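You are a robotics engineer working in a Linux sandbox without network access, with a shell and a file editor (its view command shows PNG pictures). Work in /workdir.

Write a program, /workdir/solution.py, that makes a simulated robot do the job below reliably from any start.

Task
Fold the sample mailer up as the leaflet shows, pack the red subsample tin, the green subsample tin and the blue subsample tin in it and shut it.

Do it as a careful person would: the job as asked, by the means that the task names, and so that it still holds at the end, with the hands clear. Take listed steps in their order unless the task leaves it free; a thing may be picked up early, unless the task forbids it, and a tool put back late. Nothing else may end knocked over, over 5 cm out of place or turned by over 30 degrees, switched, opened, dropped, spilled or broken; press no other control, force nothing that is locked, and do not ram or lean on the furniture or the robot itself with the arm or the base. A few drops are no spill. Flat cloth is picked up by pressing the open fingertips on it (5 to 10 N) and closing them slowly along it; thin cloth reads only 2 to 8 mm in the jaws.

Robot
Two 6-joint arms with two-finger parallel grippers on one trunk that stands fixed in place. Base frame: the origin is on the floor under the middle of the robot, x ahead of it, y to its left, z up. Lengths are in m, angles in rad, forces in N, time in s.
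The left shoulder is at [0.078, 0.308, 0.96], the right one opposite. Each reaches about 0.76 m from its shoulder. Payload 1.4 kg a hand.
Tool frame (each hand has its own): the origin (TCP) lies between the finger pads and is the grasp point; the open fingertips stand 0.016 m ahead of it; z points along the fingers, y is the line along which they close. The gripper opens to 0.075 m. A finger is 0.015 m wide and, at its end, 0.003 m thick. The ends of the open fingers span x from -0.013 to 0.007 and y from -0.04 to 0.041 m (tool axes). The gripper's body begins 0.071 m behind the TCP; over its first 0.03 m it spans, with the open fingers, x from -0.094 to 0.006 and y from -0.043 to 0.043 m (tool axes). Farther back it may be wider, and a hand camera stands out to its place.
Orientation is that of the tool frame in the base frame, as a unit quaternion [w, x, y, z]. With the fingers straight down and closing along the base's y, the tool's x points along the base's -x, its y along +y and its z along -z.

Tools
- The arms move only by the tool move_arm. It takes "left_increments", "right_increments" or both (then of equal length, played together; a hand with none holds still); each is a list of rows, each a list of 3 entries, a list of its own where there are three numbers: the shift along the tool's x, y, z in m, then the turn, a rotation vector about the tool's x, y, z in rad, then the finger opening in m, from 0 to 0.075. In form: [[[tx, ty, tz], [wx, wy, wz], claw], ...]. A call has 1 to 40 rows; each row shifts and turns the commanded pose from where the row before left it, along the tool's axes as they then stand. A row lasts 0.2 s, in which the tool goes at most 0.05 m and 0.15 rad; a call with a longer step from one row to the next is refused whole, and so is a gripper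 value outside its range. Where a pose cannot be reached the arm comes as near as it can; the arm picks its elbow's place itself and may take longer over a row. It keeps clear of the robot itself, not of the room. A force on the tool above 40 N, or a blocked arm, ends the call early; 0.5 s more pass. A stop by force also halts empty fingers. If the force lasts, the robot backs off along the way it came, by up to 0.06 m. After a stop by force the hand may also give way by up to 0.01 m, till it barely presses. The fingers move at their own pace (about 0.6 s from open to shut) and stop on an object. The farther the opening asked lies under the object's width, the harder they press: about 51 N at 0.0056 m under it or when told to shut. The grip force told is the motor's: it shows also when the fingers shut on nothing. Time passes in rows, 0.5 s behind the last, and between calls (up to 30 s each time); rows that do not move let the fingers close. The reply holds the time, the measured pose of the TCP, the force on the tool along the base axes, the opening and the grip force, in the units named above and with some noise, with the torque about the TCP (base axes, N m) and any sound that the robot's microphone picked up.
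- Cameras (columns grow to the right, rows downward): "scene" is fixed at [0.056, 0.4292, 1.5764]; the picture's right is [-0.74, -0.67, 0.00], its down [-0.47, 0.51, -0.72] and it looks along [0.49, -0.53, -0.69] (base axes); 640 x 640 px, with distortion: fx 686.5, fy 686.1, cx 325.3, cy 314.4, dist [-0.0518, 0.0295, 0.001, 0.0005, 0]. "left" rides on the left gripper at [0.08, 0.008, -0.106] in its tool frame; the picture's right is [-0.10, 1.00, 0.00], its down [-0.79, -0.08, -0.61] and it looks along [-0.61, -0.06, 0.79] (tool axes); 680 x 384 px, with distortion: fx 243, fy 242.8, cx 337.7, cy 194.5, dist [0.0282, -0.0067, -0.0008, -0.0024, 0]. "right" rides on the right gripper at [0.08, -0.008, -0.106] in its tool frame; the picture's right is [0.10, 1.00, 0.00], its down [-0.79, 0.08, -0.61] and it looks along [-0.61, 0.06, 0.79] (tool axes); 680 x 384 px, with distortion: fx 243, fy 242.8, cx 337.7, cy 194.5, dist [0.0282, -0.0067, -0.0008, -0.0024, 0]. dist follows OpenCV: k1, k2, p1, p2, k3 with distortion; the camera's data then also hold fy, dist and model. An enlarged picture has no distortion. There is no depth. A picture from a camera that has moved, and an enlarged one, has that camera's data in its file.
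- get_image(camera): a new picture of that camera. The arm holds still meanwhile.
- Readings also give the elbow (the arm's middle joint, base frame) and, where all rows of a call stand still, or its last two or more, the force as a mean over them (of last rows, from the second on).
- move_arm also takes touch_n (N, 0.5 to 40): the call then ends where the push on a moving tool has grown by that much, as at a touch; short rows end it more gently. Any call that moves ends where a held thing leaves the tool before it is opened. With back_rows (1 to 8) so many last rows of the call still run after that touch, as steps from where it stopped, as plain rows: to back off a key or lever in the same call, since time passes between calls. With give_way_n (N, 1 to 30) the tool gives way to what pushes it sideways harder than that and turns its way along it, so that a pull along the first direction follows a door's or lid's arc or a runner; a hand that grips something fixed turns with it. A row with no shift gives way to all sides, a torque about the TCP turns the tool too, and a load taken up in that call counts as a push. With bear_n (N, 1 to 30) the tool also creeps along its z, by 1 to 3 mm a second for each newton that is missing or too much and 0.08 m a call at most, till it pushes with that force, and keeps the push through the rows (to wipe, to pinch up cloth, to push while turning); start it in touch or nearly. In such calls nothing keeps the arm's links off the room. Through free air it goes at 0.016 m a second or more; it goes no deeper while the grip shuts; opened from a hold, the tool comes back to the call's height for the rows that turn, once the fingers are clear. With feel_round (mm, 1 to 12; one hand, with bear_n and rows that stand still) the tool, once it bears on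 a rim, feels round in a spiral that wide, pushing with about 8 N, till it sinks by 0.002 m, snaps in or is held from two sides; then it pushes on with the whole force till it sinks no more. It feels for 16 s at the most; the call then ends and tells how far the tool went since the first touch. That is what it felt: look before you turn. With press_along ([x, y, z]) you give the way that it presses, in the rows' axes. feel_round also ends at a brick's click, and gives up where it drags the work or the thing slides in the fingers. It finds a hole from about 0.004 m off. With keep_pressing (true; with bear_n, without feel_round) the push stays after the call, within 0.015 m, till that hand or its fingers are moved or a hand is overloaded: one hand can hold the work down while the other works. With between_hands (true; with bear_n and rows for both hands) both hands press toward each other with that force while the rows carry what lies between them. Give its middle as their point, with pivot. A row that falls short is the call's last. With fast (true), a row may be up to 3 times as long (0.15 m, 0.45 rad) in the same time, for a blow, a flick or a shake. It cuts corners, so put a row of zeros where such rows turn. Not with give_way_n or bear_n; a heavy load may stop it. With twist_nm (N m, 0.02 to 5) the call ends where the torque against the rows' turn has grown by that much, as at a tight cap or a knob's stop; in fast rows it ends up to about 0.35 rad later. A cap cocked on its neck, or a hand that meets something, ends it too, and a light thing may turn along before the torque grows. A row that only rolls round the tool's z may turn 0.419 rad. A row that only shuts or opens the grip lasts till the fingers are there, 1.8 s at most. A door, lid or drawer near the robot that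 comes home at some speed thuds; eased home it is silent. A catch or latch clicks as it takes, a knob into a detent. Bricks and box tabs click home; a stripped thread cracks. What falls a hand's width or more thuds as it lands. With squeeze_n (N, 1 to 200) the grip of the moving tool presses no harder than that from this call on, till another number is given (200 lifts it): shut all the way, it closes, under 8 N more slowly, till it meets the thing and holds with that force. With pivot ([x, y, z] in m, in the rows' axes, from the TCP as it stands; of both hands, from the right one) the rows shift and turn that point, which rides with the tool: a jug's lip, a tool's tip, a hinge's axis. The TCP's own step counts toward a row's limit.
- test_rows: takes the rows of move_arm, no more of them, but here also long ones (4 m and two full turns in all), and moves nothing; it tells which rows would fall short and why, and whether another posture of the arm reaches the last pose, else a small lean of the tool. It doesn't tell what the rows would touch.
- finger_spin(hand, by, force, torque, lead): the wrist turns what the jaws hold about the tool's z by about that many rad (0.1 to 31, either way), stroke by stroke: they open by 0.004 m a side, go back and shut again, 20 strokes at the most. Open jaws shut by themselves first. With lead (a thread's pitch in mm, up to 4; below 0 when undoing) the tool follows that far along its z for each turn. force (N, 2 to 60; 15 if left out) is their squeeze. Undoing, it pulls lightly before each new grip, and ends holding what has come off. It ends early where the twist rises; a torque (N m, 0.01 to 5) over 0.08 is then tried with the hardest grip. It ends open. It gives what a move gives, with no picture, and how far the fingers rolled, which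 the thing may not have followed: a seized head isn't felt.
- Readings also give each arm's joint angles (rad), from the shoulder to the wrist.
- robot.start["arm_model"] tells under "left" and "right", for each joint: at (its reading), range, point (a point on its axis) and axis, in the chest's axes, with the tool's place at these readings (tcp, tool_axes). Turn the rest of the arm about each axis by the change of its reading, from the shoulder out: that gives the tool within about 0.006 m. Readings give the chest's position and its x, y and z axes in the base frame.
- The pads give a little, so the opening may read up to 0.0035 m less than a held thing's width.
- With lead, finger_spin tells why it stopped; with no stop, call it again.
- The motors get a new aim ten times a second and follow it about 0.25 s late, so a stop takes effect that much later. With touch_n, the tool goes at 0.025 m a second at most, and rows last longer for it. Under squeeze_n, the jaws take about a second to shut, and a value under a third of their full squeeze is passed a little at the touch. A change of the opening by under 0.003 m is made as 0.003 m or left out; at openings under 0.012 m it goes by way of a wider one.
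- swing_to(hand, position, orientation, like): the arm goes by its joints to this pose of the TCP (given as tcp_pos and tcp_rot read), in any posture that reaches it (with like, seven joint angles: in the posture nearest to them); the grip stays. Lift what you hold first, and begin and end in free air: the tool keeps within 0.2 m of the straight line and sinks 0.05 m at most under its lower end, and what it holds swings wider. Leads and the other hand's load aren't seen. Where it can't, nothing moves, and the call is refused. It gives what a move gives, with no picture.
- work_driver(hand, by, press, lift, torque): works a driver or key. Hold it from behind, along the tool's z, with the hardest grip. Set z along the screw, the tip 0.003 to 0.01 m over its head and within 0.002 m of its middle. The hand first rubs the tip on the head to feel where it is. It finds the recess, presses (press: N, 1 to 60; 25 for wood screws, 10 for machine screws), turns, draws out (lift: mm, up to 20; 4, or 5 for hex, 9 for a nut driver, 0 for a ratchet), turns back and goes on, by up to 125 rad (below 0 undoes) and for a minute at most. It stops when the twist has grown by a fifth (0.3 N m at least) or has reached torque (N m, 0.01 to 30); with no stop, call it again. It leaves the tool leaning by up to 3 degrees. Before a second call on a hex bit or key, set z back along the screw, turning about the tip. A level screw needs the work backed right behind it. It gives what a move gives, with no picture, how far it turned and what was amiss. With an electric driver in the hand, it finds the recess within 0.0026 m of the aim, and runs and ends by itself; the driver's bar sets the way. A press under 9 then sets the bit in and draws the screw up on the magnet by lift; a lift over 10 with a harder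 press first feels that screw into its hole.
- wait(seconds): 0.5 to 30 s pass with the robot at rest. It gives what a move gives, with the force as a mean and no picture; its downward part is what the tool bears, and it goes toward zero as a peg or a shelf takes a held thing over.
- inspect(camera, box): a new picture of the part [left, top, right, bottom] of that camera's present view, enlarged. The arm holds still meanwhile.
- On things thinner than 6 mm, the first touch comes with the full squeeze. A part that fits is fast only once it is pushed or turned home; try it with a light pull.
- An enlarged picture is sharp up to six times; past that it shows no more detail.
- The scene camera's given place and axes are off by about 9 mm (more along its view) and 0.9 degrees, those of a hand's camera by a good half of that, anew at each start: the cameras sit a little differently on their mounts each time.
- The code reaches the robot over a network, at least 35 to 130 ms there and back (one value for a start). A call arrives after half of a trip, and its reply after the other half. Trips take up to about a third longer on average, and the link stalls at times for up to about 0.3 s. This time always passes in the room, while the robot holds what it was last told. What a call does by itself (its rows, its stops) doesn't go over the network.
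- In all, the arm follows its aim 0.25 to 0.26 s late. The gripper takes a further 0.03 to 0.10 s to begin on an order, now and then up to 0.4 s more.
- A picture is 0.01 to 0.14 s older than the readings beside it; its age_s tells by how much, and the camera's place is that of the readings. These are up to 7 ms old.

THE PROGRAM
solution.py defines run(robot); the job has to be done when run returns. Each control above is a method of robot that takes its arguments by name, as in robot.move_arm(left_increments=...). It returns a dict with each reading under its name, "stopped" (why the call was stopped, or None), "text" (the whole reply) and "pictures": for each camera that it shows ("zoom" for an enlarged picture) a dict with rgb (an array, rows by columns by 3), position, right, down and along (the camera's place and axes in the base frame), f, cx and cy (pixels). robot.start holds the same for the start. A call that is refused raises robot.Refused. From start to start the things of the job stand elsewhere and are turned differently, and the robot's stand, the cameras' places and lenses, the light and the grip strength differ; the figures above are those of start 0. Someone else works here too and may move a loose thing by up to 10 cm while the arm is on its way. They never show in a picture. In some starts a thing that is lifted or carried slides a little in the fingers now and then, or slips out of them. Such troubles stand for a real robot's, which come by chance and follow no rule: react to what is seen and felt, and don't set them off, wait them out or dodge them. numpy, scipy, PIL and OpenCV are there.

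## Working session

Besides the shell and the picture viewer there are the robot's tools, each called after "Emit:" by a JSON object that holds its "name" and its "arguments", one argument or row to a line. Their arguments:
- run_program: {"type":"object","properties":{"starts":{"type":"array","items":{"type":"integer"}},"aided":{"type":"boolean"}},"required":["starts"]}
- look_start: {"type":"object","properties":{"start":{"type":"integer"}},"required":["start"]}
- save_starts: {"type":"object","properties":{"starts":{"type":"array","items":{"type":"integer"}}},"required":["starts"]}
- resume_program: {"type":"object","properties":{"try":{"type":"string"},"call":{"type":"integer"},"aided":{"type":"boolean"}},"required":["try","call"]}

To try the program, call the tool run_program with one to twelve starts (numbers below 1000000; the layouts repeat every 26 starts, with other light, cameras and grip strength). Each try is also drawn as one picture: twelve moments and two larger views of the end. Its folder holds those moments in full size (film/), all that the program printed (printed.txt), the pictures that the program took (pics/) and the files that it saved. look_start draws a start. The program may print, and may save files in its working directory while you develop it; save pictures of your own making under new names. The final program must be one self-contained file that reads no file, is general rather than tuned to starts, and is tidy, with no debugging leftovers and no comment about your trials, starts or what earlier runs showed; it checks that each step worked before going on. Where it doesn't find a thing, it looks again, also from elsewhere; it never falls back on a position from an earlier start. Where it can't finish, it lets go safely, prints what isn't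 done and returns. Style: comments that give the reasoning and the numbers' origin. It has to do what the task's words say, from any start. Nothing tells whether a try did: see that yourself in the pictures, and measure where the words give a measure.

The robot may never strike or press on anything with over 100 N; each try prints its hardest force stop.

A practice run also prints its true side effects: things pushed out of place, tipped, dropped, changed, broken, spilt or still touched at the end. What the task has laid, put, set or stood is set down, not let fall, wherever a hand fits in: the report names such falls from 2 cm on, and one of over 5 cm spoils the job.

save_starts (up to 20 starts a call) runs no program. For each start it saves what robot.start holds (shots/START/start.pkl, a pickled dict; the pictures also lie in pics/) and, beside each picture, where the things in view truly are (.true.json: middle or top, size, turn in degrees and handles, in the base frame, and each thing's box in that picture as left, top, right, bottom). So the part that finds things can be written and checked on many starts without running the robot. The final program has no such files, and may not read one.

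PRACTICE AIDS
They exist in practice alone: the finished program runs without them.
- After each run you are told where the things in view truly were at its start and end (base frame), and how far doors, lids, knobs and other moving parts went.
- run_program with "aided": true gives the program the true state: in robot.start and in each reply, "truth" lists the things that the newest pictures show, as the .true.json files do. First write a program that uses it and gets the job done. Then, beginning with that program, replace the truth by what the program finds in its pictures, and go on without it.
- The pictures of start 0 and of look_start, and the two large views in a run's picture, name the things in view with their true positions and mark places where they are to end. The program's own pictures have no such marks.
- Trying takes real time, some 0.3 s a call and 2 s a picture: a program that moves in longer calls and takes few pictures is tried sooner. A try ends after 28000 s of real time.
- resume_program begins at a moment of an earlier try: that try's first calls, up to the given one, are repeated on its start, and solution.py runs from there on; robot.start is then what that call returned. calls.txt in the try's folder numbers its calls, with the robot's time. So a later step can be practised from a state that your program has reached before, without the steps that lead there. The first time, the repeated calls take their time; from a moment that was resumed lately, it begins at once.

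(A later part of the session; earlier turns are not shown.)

```bash
cd /workdir && ls -la && cat mk.sh && cat src/a_arm.py
```

```text
total 1380
drwxr-xr-x 10 agent agent    4096 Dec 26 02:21 .
drwxr-xr-x 22 root  root     4096 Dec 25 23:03 ..
-rw-r--r--  1 agent agent   10274 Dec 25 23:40 base.py
drwxr-xr-x  2 agent agent    4096 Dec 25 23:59 cal
-rw-r--r--  1 agent agent    4551 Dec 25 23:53 cal1.py
-rw-r--r--  1 agent agent    2511 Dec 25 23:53 cal2.py
-rw-r--r--  1 agent agent    3410 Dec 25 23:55 cal3.py
-rw-r--r--  1 agent agent     207 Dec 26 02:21 e.py
-rw-r--r--  1 agent agent 1230144 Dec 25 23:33 hand.pkl
-rw-r--r--  1 agent agent    1464 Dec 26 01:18 k.py
-rw-r--r--  1 agent agent     132 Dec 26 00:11 last.sh
-rw-r--r--  1 agent agent     637 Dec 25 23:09 lib.py
-rw-r--r--  1 agent agent      85 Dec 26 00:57 mk.sh
-rw-r--r--  1 agent agent    2431 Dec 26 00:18 mock.py
-rw-r--r--  1 agent agent     957 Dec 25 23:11 mont.py
-rw-r--r--  1 agent agent     571 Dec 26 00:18 near.py
drwxr-xr-x  2 agent agent    4096 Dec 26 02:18 old
drwxr-xr-x  2 agent agent    4096 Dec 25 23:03 pics
-rw-r--r--  1 agent agent   13578 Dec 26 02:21 prims.py
drwxr-xr-x 69 agent agent    4096 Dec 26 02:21 runs
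-rw-r--r--  1 agent agent    1052 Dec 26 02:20 s1.py
drwxr-xr-x 28 agent agent    4096 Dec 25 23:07 shots
-rw-r--r--  1 agent agent   54862 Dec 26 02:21 solution.py
drwxr-xr-x  2 agent agent    4096 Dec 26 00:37 src
drwxr-xr-x  3 agent agent    4096 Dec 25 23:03 start0
drwxr-xr-x  2 agent agent    4096 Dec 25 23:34 v
cat src/a_arm.py src/b_cal.py src/c_mailer.py src/dev.py prims.py e.py > solution.py
import math

import cv2
import numpy as np
from scipy.spatial.transform import Rotation

HANDS = ("left", "right")
TABLE = 0.740                        # height of the table top (m)
TIP = 0.016                          # the fingertips stand this far ahead of the TCP (m)
DOWN = np.diag([-1.0, 1.0, -1.0])    # fingers straight down, closing along the base's y
UP = np.array([0.0, 0.0, 1.0])


class Trouble(Exception):
    """A step cannot be done, or did not work."""


class OutOfReach(Trouble):
    """A pose lies beyond the arm's joints. Nothing has moved."""


def turn(vector):
    """Rotation matrix of a rotation vector (rad)."""
    return cv2.Rodrigues(np.asarray(vector, float))[0]


def rot(axis, degrees):
    """Rotation matrix about 'x', 'y', 'z' or a unit vector."""
    axis = np.eye(3)["xyz".index(axis)] if isinstance(axis, str) else np.asarray(axis, float)
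    return turn(axis * math.radians(degrees))


def rotvec(matrix):
    return Rotation.from_matrix(matrix).as_rotvec()


def skew(vector):
    """The matrix that takes the cross product with this vector from the left."""
    x, y, z = vector
    return np.array([[0, -z, y], [z, 0, -x], [-y, x, 0]])


def unit(vector):
    return vector / np.linalg.norm(vector, axis=-1, keepdims=True)


def wrap(degrees):
    return (degrees + 180) % 360 - 180


# ---------------------------------------------------------------- the arms

# Measured on this type of arm, per joint from the shoulder out.
PLAY = np.array([7.3, 24.0, 18.9, 21.0, 17.0, 16.0]) * 1e-3     # friction leaves a joint this far short (rad)
SAG = np.array([-0.9, 4.4, 0.9, 2.5, -1.3, -2.2]) * 1e-3        # its steady offset from the command (rad)
GAIN = np.array([80.0, 80.0, 80.0, 10.0, 10.0, 10.0])           # motor stiffness (N m / rad)
FLEX = np.radians([0.06, 0.051, 0.073, 0.41, 0.44, 0.4])        # give behind the encoder (rad / N m)
BACKLASH = np.radians([-0.157, -0.112, -0.029, -0.038, -0.093, -0.046])

# What differs anew each time, with its spread: six joint zeros, the camera's
# shift and turn on its mount, and the shift and turn of the arm's foot.
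CAL_SPREAD = np.r_[0.02, 0.02, 0.02, 0.07, 0.03, 0.04, [0.008] * 3, [0.008] * 3,
                   0.015, 0.006, 0.006, 0.006, 0.015, 0.002]


class Aim:
    """Where a hand is to be: the point between its fingertips, its axes, its
    opening, and the force that it is to put on what it touches."""

    def __init__(self, tip, axes, opening, push=(0, 0, 0)):
        self.tip, self.axes, self.opening = np.array(tip, float), axes, opening
        self.push = np.array(push, float)

    def but(self, **changes):
        return Aim(**{**vars(self), **changes})

    def toward(self, other, share):
        return Aim(self.tip + share * (other.tip - self.tip),
                   self.axes @ turn(share * rotvec(self.axes.T @ other.axes)),
                   self.opening + share * (other.opening - self.opening),
                   self.push + share * (other.push - self.push))


class Arm:
    """One arm: its kinematics as read, and the corrections that give its true pose."""

    JOINTS = [0, 1, 3, 4, 5, 6]     # the third entry of the readings is a fixed dummy

    def __init__(self, start, hand):
        self.hand = hand
        self.side = 1 if hand == "right" else -1
        model = start["arm_model"][hand]
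        chest, origin = np.array(start["chest axes"], float).T, np.array(start["chest position"])
        self.zero = np.array(model["at"])[self.JOINTS]
        self.low, self.high = np.array(model["range"])[self.JOINTS].T
        self.points = np.array(model["point"])[self.JOINTS] @ chest.T + origin
        self.joint_axes = unit(np.array(model["axis"])[self.JOINTS] @ chest.T)
        self.tcp0 = chest @ model["tcp"] + origin
        self.axes0 = Rotation.from_matrix(chest @ np.array(model["tool_axes"]).T).as_matrix()
        self.foot = self.points[0]
        self.cal = np.zeros(18)
        self.lead = np.zeros(6)     # side of its play on which each joint lies, -1 to 1
        self.load = np.zeros(6)     # joint torques that the intended push takes
        self.extra = np.zeros(6)    # further torques, learnt from how far the hand lags
        self.read(start)
        self.rest_here(self.width)

    def chain(self, q):
        """TCP, tool axes, Jacobian and joint points of the ideal arm."""
        R, shift = np.eye(3), np.zeros(3)
        axes, points = np.empty((6, 3)), np.empty((6, 3))
        for i in range(6):
            axes[i], points[i] = R @ self.joint_axes[i], R @ self.points[i] + shift
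            R = R @ turn(self.joint_axes[i] * (q[i] - self.zero[i]))
            shift = points[i] - R @ self.points[i]
        tcp = R @ self.tcp0 + shift
        return tcp, R @ self.axes0, np.vstack([np.cross(axes, tcp - points).T, axes.T]), points

    def solve(self, tcp, axes, q):
        """Joint angles of the ideal arm for a pose, starting from q, and the miss (m)."""
        q = np.array(q, float)
        for _ in range(30):
            at, now, jacobian, _ = self.chain(q)
            error = np.r_[tcp - at, 0.2 * rotvec(axes @ now.T)]
            if np.linalg.norm(error) < 1e-5:
                break
            jacobian[3:] *= 0.2
            step = np.linalg.solve(jacobian.T @ jacobian + 1e-5 * np.eye(6), jacobian.T @ error)
            q = np.clip(q + step * min(1, 0.4 / np.abs(step).max()), self.low - 0.1, self.high + 0.1)
        return q, np.linalg.norm(error)

    def bend(self, q):
        """True minus read joint angles: zeros, backlash, and flex under weight and push."""
        tcp, axes, jacobian, points = self.chain(q)
        centres = np.array([points[1], points[1:3].mean(0), points[2:4].mean(0), points[4], points[5],
                            tcp + axes @ [-0.035, 0, -0.09]])
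        mass = np.array([0, 1.2, 1.0, 0.4, 0.4, 0.7])       # rough link masses (kg)
        moment = np.cumsum((mass[:, None] * centres)[::-1], 0)[::-1] - np.cumsum(mass[::-1])[::-1, None] * points
        weight = (np.cross(moment, -9.81 * UP) * jacobian[3:].T).sum(1)
        return self.cal[:6] + BACKLASH * self.lead + FLEX * (weight - self.load)

    def place(self, q_true):
        """True fingertip point and tool axes for true joint angles."""
        tcp, axes, _, _ = self.chain(q_true)
        tilt = turn(self.cal[15:])
        return tilt @ (tcp + TIP * axes[:, 2] - self.foot) + self.foot + self.cal[12:15], tilt @ axes

    def posture(self, aim, q, margin=0.04):
        """Read joint angles that truly bring the hand to an aim."""
        back = turn(-self.cal[15:])
        axes = back @ aim.axes
        tcp = back @ (aim.tip - self.foot - self.cal[12:15]) + self.foot - TIP * axes[:, 2]
        q, miss = self.solve(tcp, axes, q + self.cal[:6])
        q -= self.bend(q)
        # Near a straight elbow the motors read their own friction as a force stop.
        if miss > 0.001 or q[2] < 0.45 or (q < self.low + margin).any() or (q > self.high - margin).any():
            raise OutOfReach(f"the {self.hand} hand cannot reach {np.round(aim.tip, 3)}")
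        return q

    def reaches(self, aims, margin=0.06):
        q = self.q
        try:
            for aim in aims:
                q = self.posture(aim, q, margin)
        except OutOfReach:
            return False
        return True

    def read(self, reply):
        w, x, y, z = reply[self.hand + "_tcp_rot"]
        self.read_pose = np.array(reply[self.hand + "_tcp_pos"]), Rotation.from_quat([x, y, z, w]).as_matrix()
        self.q_read = self.solve(*self.read_pose, np.array(reply[self.hand + "_joint angles"])[self.JOINTS])[0]
        self.width = reply[self.hand + "_gripper_width"]
        self.grip = reply[self.hand + "_gripper_force"]
        self.force = np.array(reply[self.hand + "_ft_force"])
        self.tip, self.axes = self.place(self.q_read + self.bend(self.q_read))

    def rest_here(self, opening):
        """Take the present pose as command and aim, as the robot does after a stop."""
        self.command, self.q = self.read_pose, self.q_read.copy()
        self.aim = Aim(self.tip, self.axes, opening)

    def command_for(self, aim):
        """The pose to command so that the soft joints come to rest at the aim.

        Each joint is led by its play in the direction in which it moves, and
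        by the deflection that the wanted push takes.
        """
        q = self.posture(aim, self.q)
        _, axes, jacobian, points = self.chain(q)
        self.lead = np.clip(self.lead + (q - self.q) * 8 / PLAY, -1, 1)
        self.load = jacobian.T @ np.r_[aim.push, np.cross(TIP * axes[:, 2], aim.push)] + self.extra
        self.q, self.aim = q, aim
        self.play = PLAY.copy()     # the shoulder's friction grows with the reach
        self.play[1] += 0.058 * (np.linalg.norm((points[5] - points[1])[:2]) - 0.35)
        return self.chain(q + self.lead * self.play - SAG + self.load / GAIN)[:2]

    def effort(self, torques):
        """The force at the fingertips that joint torques stand for (N)."""
        return np.linalg.lstsq(self.chain(self.q)[2].T, torques, rcond=1e-3)[0][:3]

    def learn(self, most):
        """Lean on harder by what the hand lags, up to a force of most newtons."""
        self.extra = self.extra + 0.8 * GAIN * (self.q - self.q_read)
        self.extra *= min(1, most / max(np.linalg.norm(self.effort(self.extra)), 1e-6))

    def nudge(self):
        """A command that takes the joints that stuck short of the aim the rest of the way."""
        error = self.q - self.q_read
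        way = np.sign(error)
        centre = self.q - SAG + self.load / GAIN
        now = self.solve(*self.command, self.q)[0]
        held = way * (now - centre + error)
        new = np.where(np.abs(error) > np.r_[1, 1, 1, 3, 3, 5] * 1e-3,
                       centre + way * np.maximum(0.9 * self.play, held), now)
        self.lead = np.clip((new - centre) / self.play, -1, 1)
        return self.chain(new)[:2]


class Rig:
    """Moves both arms through aims given in true coordinates."""

    def __init__(self, robot):
        self.robot = robot
        self.arms = {hand: Arm(robot.start, hand) for hand in HANDS}

    def send(self, poses, **options):
        """Play commanded poses (per hand a list of TCP, axes, opening). Returns why it stopped, or None."""
        rows, ends = {hand: [] for hand in poses}, {hand: [] for hand in poses}
        now = {hand: self.arms[hand].command for hand in poses}
        for step in zip(*poses.values()):
            step = dict(zip(poses, step))
            spin = {hand: rotvec(now[hand][1].T @ step[hand][1]) for hand in poses}
            parts = max(math.ceil(max(np.linalg.norm(step[hand][0] - now[hand][0]) / 0.049,
                                      np.linalg.norm(spin[hand]) / 0.148, 1)) for hand in poses)
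            for hand, (tcp, _, opening) in step.items():
                shift = (tcp - now[hand][0]) / parts
                for _ in range(parts):
                    at, axes = now[hand]
                    rows[hand].append([(axes.T @ shift).tolist(), (spin[hand] / parts).tolist(),
                                       float(np.clip(opening, 0, 0.075))])
                    now[hand] = at + shift, axes @ turn(spin[hand] / parts)
                    ends[hand].append(now[hand])
        for first in range(0, len(next(iter(rows.values()))), 40):
            reply = self.robot.move_arm(**{hand + "_increments": rows[hand][first:first + 40] for hand in rows},
                                        **options)
            for hand in rows:
                self.arms[hand].command = ends[hand][first:first + 40][-1]
            for arm in self.arms.values():
                arm.read(reply)
            for key in reply:
                if "sound" in key or "heard" in key:
                    log("SOUND", key, reply[key])
                if "out of reach" in key:
                    raise Trouble(key + str(reply[key]))
            if reply["stopped"]:
                log("STOPPED", reply["stopped"])
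                for hand in rows:
                    self.arms[hand].rest_here(self.arms[hand].aim.opening)
                return reply["stopped"]
        return None

    def move(self, paths, step=0.03, swing=0.12, hold=0, leaning=False, **options):
        """Go through each hand's aims in straight lines, the hands in step."""
        paths = {hand: path if isinstance(path, list) else [path] for hand, path in paths.items()}
        before = {hand: dict(vars(self.arms[hand])) for hand in paths}
        poses = {hand: [] for hand in paths}
        try:
            for i in range(max(map(len, paths.values()))):
                legs = {hand: (self.arms[hand].aim, path[min(i, len(path) - 1)]) for hand, path in paths.items()}
                count = max(math.ceil(max(np.linalg.norm(b.tip - a.tip) / step,
                                          np.linalg.norm(rotvec(a.axes.T @ b.axes)) / swing,
                                          np.linalg.norm(b.push - a.push) / 2.5, 1) - 1e-6) for a, b in legs.values())
                for hand, (a, b) in legs.items():
                    for k in range(1, count + 1):
                        aim = a.toward(b, k / count)
                        if not leaning:
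                            self.arms[hand].extra = before[hand]["extra"] * (1 - k / count) * (i == 0)
                        poses[hand].append(self.arms[hand].command_for(aim) + (aim.opening,))
        except OutOfReach:
            for hand in paths:
                vars(self.arms[hand]).update(before[hand])
            raise
        return self.send({hand: path + path[-1:] * hold for hand, path in poses.items()}, **options)

    def follow(self, hand, path, most=6.0, within=0.006, watch=None, **options):
        """Keep a hand to a path against an uncertain load: sideways it gives 8 mm for each newton."""
        arm = self.arms[hand]
        for aim in path:
            for _ in range(3):
                stop = self.move({hand: aim}, leaning=True, **options)
                if stop:
                    return stop
                miss = np.linalg.norm(arm.tip - aim.tip)
                arm.learn(most)
                if miss < within:
                    break
            if watch:
                watch(aim)
        return None

    def travel(self, goals, hold=0):
        """Go to far aims through free air, joint by joint, which never runs into a joint's end."""
        paths = {}
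        ends = {hand: self.arms[hand].posture(goal, self.arms[hand].q) for hand, goal in goals.items()}
        count = max(math.ceil(np.abs((ends[hand] - self.arms[hand].q) / [0.1, 0.1, 0.12, 0.13, 0.12, 0.12]).max())
                    for hand in goals)
        for hand, goal in goals.items():
            arm = self.arms[hand]
            between = [arm.q + (ends[hand] - arm.q) * k / count for k in range(1, count)]
            paths[hand] = [Aim(*arm.place(q + arm.bend(q)), goal.opening) for q in between] + [goal]
        return self.move(paths, step=0.1, swing=0.3, hold=hold)

    def settle(self, *hands):
        """Take up what friction has left of the way to the aim, to about a millimetre."""
        for _ in range(2):
            arms = [self.arms[hand] for hand in hands]
            poses = {arm.hand: [arm.nudge() + (arm.aim.opening,)] for arm in arms
                     if np.linalg.norm(arm.tip - arm.aim.tip) > 0.001}
            if poses:
                self.send(poses)
```

```bash
cd /workdir && cat src/c_mailer.py && cat src/dev.py && cat e.py
```

```text
# ---------------------------------------------------------------- the mailer

def mirrored(half):
    return half + [(-u, v) for u, v in reversed(half)]


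EAR = [(90, 54.5), (132.5, 54.5), (136.7, 58.5), (136.7, 91.5), (112.5, 105.7), (90, 107.3)]

# The blank as measured flat (mm): u runs along the front wall, v toward the lid.
# Each panel: its parent, the way it extends from its crease, the crease's place that way, its outline.
PANELS = {
    "base": (None, (0, 0), 0, mirrored([(93.2, -51.5), (93.2, 51.5)])),
    "front": ("base", (0, -1), 51.5, mirrored([(90, -109.3), (90, -51.5)])),
    "back": ("base", (0, 1), 51.5, mirrored([(90, 51.5), (90, 109.4)])),
    "lid": ("back", (0, 1), 109.4, mirrored([(81.7, 109.4), (81.7, 209.2)])),
    "tuck": ("lid", (0, 1), 209.2, mirrored([(76.7, 209.2), (76.7, 238), (73.8, 249), (65.7, 257), (55, 260)])),
}
for _hand, _side in (("right", 1), ("left", -1)):
    for _name, _parent, _crease, _outline in (
            ("front ear", "front", 90, [(u, -v) for u, v in reversed(EAR)]),
            ("back ear", "back", 90, EAR),
            ("outer", "base", 93.2, [(93.2, -51.5), (101, -52.7), (151.3, -52.7), (151.3, 52.7), (101, 52.7), (93.2, 51.5)]),
            ("top", f"{_hand} outer", 151.3, [(151.3, -48.5), (158, -48.3), (158, 48.3), (151.3, 48.5)]),
            ("inner", f"{_hand} top", 158, [(158, -48.3), (213.7, -46), (213.7, 46), (158, 48.3)]),
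            ("wing", "lid", 81.7, [(81.7, 111.5), (92, 114), (106.4, 123.6), (115.4, 132.1), (130.2, 154.2),
                                   (130.2, 185.7), (81.7, 202)])):
        PANELS[f"{_hand} {_name}"] = (_parent, (_side, 0), _crease, [(_side * u, v) for u, v in _outline[::_side]])


def within(outline, points, margin=0.0):
    """Which points (mm) lie in a convex, anticlockwise outline, at least margin from its edge."""
    corners = np.array(outline, float)
    along = unit(np.roll(corners, -1, 0) - corners)
    offset = points[..., None, :2] - corners
    return (along[:, 0] * offset[..., 1] - along[:, 1] * offset[..., 0]).min(-1) > margin


class Mailer:
    """The mailer's pose on the table and the angle of each crease (degrees, 0 is flat)."""

    def __init__(self, centre, yaw, angles=()):
        self.centre, self.yaw = np.array(centre, float), yaw
        self.angles = {**dict.fromkeys(PANELS, 0.0), **dict(angles)}
        self.axes = rot("z", yaw)
        self.frames = {}

    def folded(self, angles):
        return Mailer(self.centre, self.yaw, {**self.angles, **angles})

    def at(self, u, v, z):
        """A point given in mm from the middle of the base, z from the table."""
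        return self.centre + self.axes @ [u, v, z] / 1000

    def frame(self, name):
        """Axes and origin that take a panel's flat coordinates to where it now is."""
        if name not in self.frames:
            parent, way, crease, _ = PANELS[name]
            if parent is None:
                self.frames[name] = self.axes, self.centre + UP * CARD / 2
            else:
                axes, origin = self.frame(parent)
                way = np.array([*way, 0.0])
                fold = rot(np.cross(way, UP), self.angles[name])
                self.frames[name] = axes @ fold, origin + axes @ (way - fold @ way) * crease / 1000
        return self.frames[name]

    def on(self, name, u, v, z=0.0):
        """A point of a panel; z (mm) counts from the card's middle toward the box's inside."""
        axes, origin = self.frame(name)
        return origin + axes @ [u, v, z] / 1000

    def flat(self, name, points):
        """Points in a panel's flat coordinates (mm)."""
        axes, origin = self.frame(name)
        return (points - origin) @ axes * 1000

    def hand(self, spin=0, lean_u=0, lean_v=0):
        """Tool axes. Unspun, the camera is toward the front wall and the jaws close along u;
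        spun by 90 it is toward +u. The hand's body then leans toward +u and toward +v."""
        return self.axes @ rot("x", -lean_v) @ rot("y", lean_u) @ rot("z", spin + 90) @ DOWN


def finger_edges(opening=0.0, length=50):
    """Points on the outer edges of both fingers, from the point between the tips, in tool axes (m)."""
    back = np.arange(0, length + 1, 1.0)
    thick = np.interp(back, (0, 20, 40, 55), (2.5, 7, 12.5, 22)) + opening * 500
    wide = np.interp(back, (0, 40, 60), (-6, -40, -94))
    return np.concatenate([np.c_[x + 0 * back, side * thick, -back] for x in (6, wide) for side in (1, -1)]) / 1000


def touching(mailer, name, u, v, axes, force=0.0, drag=(0, 0), also=()):
    """The aim at which shut fingers, their tip behind (u, v), just bear on a panel's outer face."""
    frame = mailer.frame(name)[0]
    tip = mailer.on(name, u, v)
    points = mailer.flat(name, tip + finger_edges() @ axes.T)
    over = np.any([within(PANELS[panel][3], points) for panel in (name, *also)], 0)
    return Aim(tip - frame[:, 2] * (points[over, 2].max() / 1000 + CARD / 2), axes, 0.0, frame @ [*drag, force])


import pickle, json, os
ANCHOR = True
def log(*a):
    with open('log.txt','a') as f: print(*a,file=f)
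def things(rep): return rep['truth'] if isinstance(rep['truth'], list) else rep['truth']['things']
def truth_mailer(rep):
    T={t['name']:t for t in things(rep)}
    if 'sample mailer' not in T: return None
    t=T['sample mailer']; c=np.array(t['centre']); yaw=t['yaw']
    ys=[]
    for n,x in T.items():
        if n.endswith(('outer wall','front wall','back wall')):
            a=x['axis']; ys.append(math.degrees(math.atan2(a[1],a[0])))
    if ys: yaw=yaw+np.clip(np.mean([(y-yaw+45)%90-45 for y in ys]),-.5,.5)
    c[2]=TABLE; c+=rot('z',yaw)[:,1]*0.0515*(math.cos(math.radians(t.get('tilt') or 0))-1)
    return c,yaw
LAST={}
def angles(rep):
    o = []
    for t in things(rep):
        if t['name'] == 'sample mailer': o.insert(0, f"M{np.round(np.array(t['centre'])*1000).astype(int).tolist()} {t['yaw']:.0f} t{t.get('tilt')}")
        elif 'now' in t and abs(t['now']-LAST.get(t['name'],0)) > 1.5: LAST[t['name']]=t['now']; o.append(''.join(w[0] for w in t['name'].split()[2:]) + f"={t['now']:.0f}")
    return ' '.join(o[:1]+sorted(o[1:]))
class Counter:
    def __init__(s,robot,n=0): s._r=robot; s.n=n; s.start=robot.start; s.Refused=robot.Refused
    def __getattr__(s,name):
        f=getattr(s._r,name)
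        def call(**kw):
            s.n+=1; s.last=f(**kw); return s.last
        return call
def resume(robot,run,tag):
    import glob
    d=pickle.load(open(glob.glob(f'/workdir/runs/{run}*/state_{tag}.pkl')[0],'rb'))
    s=Exp.__new__(Exp); s.robot=Counter(robot,d['calls']); s.g=Rig.__new__(Rig); s.g.robot=s.robot; s.g.arms={}
    for h,v in d['arms'].items():
        A=s.g.arms[h]=Arm.__new__(Arm); A.extra=np.zeros(6); vars(A).update(v); A.aim=Aim(**v['aim'])
    s.scene=View(d['scene']); s.frame(d['c'],d['yaw']); s.n=d['n']; s.ang=d['ang']
    if type(robot).__name__=='Mock': robot.adopt(s.g.arms,s.n)
    return s
class Exp:
    def save(s,tag):
        log('SAVE',tag,s.robot.n)
        pickle.dump(dict(calls=s.robot.n,arms={h:{**vars(A),'aim':vars(A.aim)} for h,A in s.g.arms.items()},scene=s.scene.picture,c=s.c,yaw=s.yaw,n=s.n,ang=getattr(s,'ang',{})),open(f'state_{tag}.pkl','wb'))
    def __init__(s, robot, n=None):
        robot=Counter(robot); s.robot=robot; s.g=Rig(robot); s.scene=View(robot.start['pictures']['scene']); s.frame(*truth_mailer(robot.start))
        key={(415,-36):14,(401,-128):2,(466,-72):3,(427,-42):15,(371,-73):4}
        if n is None: n=key.get(tuple(np.round(s.c[:2]*1000).astype(int).tolist()))
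        s.n=n; f=f'/workdir/cal/{n}.pkl'; log('start',n,os.path.exists(f))
        if n is not None and os.path.exists(f):
            for h,c in pickle.load(open(f,'rb')).items():
                A=s.g.arms[h]; A.cal=c; A.read(robot.start); A.rest_here(A.width)
    def calibrate(s):
        g=s.g; batch=dict(centre=s.c.copy(),yaw=s.yaw,sights=[])
        g.travel({h:s.home(h) for h in HANDS})
        for h in HANDS:
            A=g.arms[h]
            for aim in calibration_aims(A,s.W(0,40,0),10,[],0.06):
                g.travel({h:aim},hold=1); measure_against_blank(Sight(s.robot,A),batch)
            g.travel({h:s.home(h)})
        calibrate(g.arms,[batch]); log('miss',np.round([x.miss for x in batch['sights']],1))
        for h in HANDS: log(h,np.round(g.arms[h].cal*np.r_[[57.3]*6,[1e3]*3,[57.3]*3,[1e3]*3,[57.3]*3],1).tolist())
        pickle.dump({h:g.arms[h].cal for h in HANDS},open('cal.pkl','wb'))
    def home(s,h): return Aim([0.32,-0.36*s.g.arms[h].side,0.92],DOWN,0.0)
    def frame(s, c, yaw):
        s.c=np.array(c,float); s.yaw=yaw; s.M=rot('z',yaw); s.RD=rot('z',yaw+90)@DOWN
    def W(s,u,v,z): return s.c + s.M@np.array([u,v,z])/1000
    def T(s,u,v,z,yaw=0,tu=0,tv=0,w=0.0,F=(0,0,0),f=0,wc=None,low=False):
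        """tip at u,v,z; yaw about vertical; then lean: body towards +u by tu, towards +v by tv"""
        R=rot(s.M[:,0],-tv)@rot(s.M[:,1],tu)@rot('z',yaw)@s.RD
        if low: z+=6*abs(R[2,0])+(max(0,-2.5*f*R[2,1]) if f else 2.5*abs(R[2,1]))
        return Aim(s.W(u,v,z)-f*w/2000*R[:,1],R,(w if wc is None else wc)/1000,s.M@np.array(F,float))
    def move(s,L=None,R=None,**kw): return s.g.move({h:p for h,p in (('left',L),('right',R)) if p is not None},**kw)
    def travel(s,L=None,R=None,**kw): return s.g.travel({h:p for h,p in (('left',L),('right',R)) if p is not None},**kw)
    def show(s, tag='', hands='lr'):
        f = lambda a, n=1: ' '.join(f'{x:.{n}f}' for x in a)
        o=tag
        for h in HANDS:
            if h[0] not in hands: continue
            a = s.g.arms[h]
            o+=f" | {h[0]} e[{f((a.tip-a.aim.tip)@s.M*1000,0)}] w{a.width*1000:.1f} g{a.grip:.0f} F[{f(a.force@s.M,0)}] P[{f(a.effort(a.load)@s.M,1)}]"
        return o
    def zoom(s,P,size):
        pic=s.scene.picture; uv=s.scene.project(P)[0]; r=min(size/2*pic['f']/((P-s.scene.place)@s.scene.axes[:,2]),319)
        u=min(max(uv[0],r),639-r); v=min(max(uv[1],r),639-r)
        return s.robot.inspect(camera='scene',box=[int(u-r),int(v-r),int(u-r)+int(2*r),int(v-r)+int(2*r)])
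    def look(s,tag,hands='lr',P=(0,0,40),size=0.36,update=False):
        r=s.zoom(s.W(*P),size); log(s.show(tag,hands),'|',angles(r))
        s.ang={**getattr(s,'ang',{}),**({} if MOCK else {''.join(w[0] for w in t['name'].split()[2:]):t['now'] for t in things(r) if 'now' in t})}
        if update and not MOCK and truth_mailer(r): s.frame(*truth_mailer(r))
        return r
    def near(s,tag,hand='right',f=1,size=70,quiet=False):
        """hand camera zoom on finger f"""
        A=s.g.arms[hand]; p=np.array([0,f*A.width/2,0.0])-CAMERA_AT-A.cal[6:9]-[0,-0.008*A.side,0]
        right=unit(np.array([0.1*A.side,1,0])); along=unit(np.array([-0.61,0.06*A.side,0.79])); down=np.cross(along,right)
        u=338+243*(p@right)/(p@along); v=194+243*(p@down)/(p@along)
        r=s.robot.inspect(camera=hand,box=[int(u-size*0.885),int(v-size/2),int(u+size*0.885),int(v+size/2)])
        if not quiet: log(s.show(tag,hand[0]),'|',angles(r))
        return r
SHORT={'fw':'front','bw':'back','l':'lid','tf':'tuck'}
for _h in HANDS: SHORT.update({_h[0]+k:_h+' '+v for k,v in dict(fe='front ear',be='back ear',ow='outer',wt='top',iw='inner',lw='wing').items()})
def hand_cloud(aim):
    w=aim.opening*500; P={}
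    def box(x0,x1,y0,y1,b0,b1,d=5):
        g=np.array(np.meshgrid(*[np.linspace(a,b,max(2,int(abs(b-a)/d)+1)) for a,b in ((x0,x1),(y0,y1),(b0,b1))])).reshape(3,-1).T
        return g[np.isin(g[:,0],(x0,x1))|np.isin(g[:,1],(y0,y1))|np.isin(g[:,2],(b0,b1))]
    def fin(bs): return np.concatenate([box(np.interp(b,(0,40,60),(-6,-40,-94)),6,s*w,s*(w+np.interp(b,(0,20,40,55),(2.5,7,12.5,22))),b,b,4) for b in bs for s in (1,-1)])
    P['tip']=fin(range(0,28,3)); P['fing']=fin(range(30,56,3))
    P['body']=np.r_[box(-94,6,-43,43,60,100),box(-94,6,-w-27,w+27,55,70)]
    t=np.linspace(0,6.28,30); P['wrist']=np.concatenate([np.c_[-44+33*np.cos(t),33*np.sin(t),b+0*t] for b in range(100,135,6)]+[np.c_[-44+60*np.cos(t),60*np.sin(t),b+0*t] for b in range(135,250,8)])
    P['cam']=np.r_[box(-10,80,-12,12,132,140),box(72,104,-20,20,118,150)]
    return {k:aim.tip+(p*[1,1,-1])@aim.axes.T/1000 for k,p in P.items()}
def clearance(m,L=None,R=None,lim=6):
    from scipy.spatial import cKDTree
    o=[]; C={h:hand_cloud(a) for h,a in (('L',L),('R',R)) if a is not None}
    for h,c in C.items():
        for part,p in c.items():
            z=(p[:,2].min()-TABLE)*1000
            if z<lim and part!='tip': o.append(f'{h}.{part}/table {z:.0f}')
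            for name in PANELS:
                f=m.flat(name,p); cs=np.array(PANELS[name][3],float); al=unit(np.roll(cs,-1,0)-cs); off=f[:,None,:2]-cs
                d=np.maximum(0,-(al[:,0]*off[...,1]-al[:,1]*off[...,0]).min(1)); dist=np.hypot(d,np.maximum(0,abs(f[:,2])-1.4))
                if dist.min()<(lim if part!='tip' else 1):
                    near=d<1; pen=min(f[near,2].max(),-f[near,2].min()) if near.any() else -1
                    o.append(f'{h}.{part}/{name} '+(f'{dist.min():.0f}' if pen<0 else f'X{pen:.0f}'))
    if len(C)==2:
        T=cKDTree(np.concatenate(list(C['L'].values())))
        d=min((T.query(p)[0].min()*1000,k) for k,p in C['R'].items())
        if d[0]<25: o.append(f'LR {d[1]} {d[0]:.0f}')
    return ', '.join(o)
def model(s,**ang): return Mailer(s.c,s.yaw,{SHORT[k]:v for k,v in {**getattr(s,'ang',{}),**ang}.items()})
Exp.model=model
MOCK=os.getcwd().startswith('/tmp/mock')
def chk(tag,m,L=None,R=None):
    if MOCK:
        o=[c for c in clearance(m,L,R).split(', ') if c and c not in SEEN and not ('.tip/' in c and 'X' not in c)]; SEEN.update(o)
        if o: print('  ',tag,', '.join(o))
SEEN=set()
def run(robot):
    x=resume(robot,'043','b'); x.look('b',update=True)
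    front_sweep(x); x.save('c'); wing_sweep(x); x.save('d')
    if MOCK: x.ang.update(bw=90,fw=50)
    hold_wall(x,'left'); x.save('e')
```

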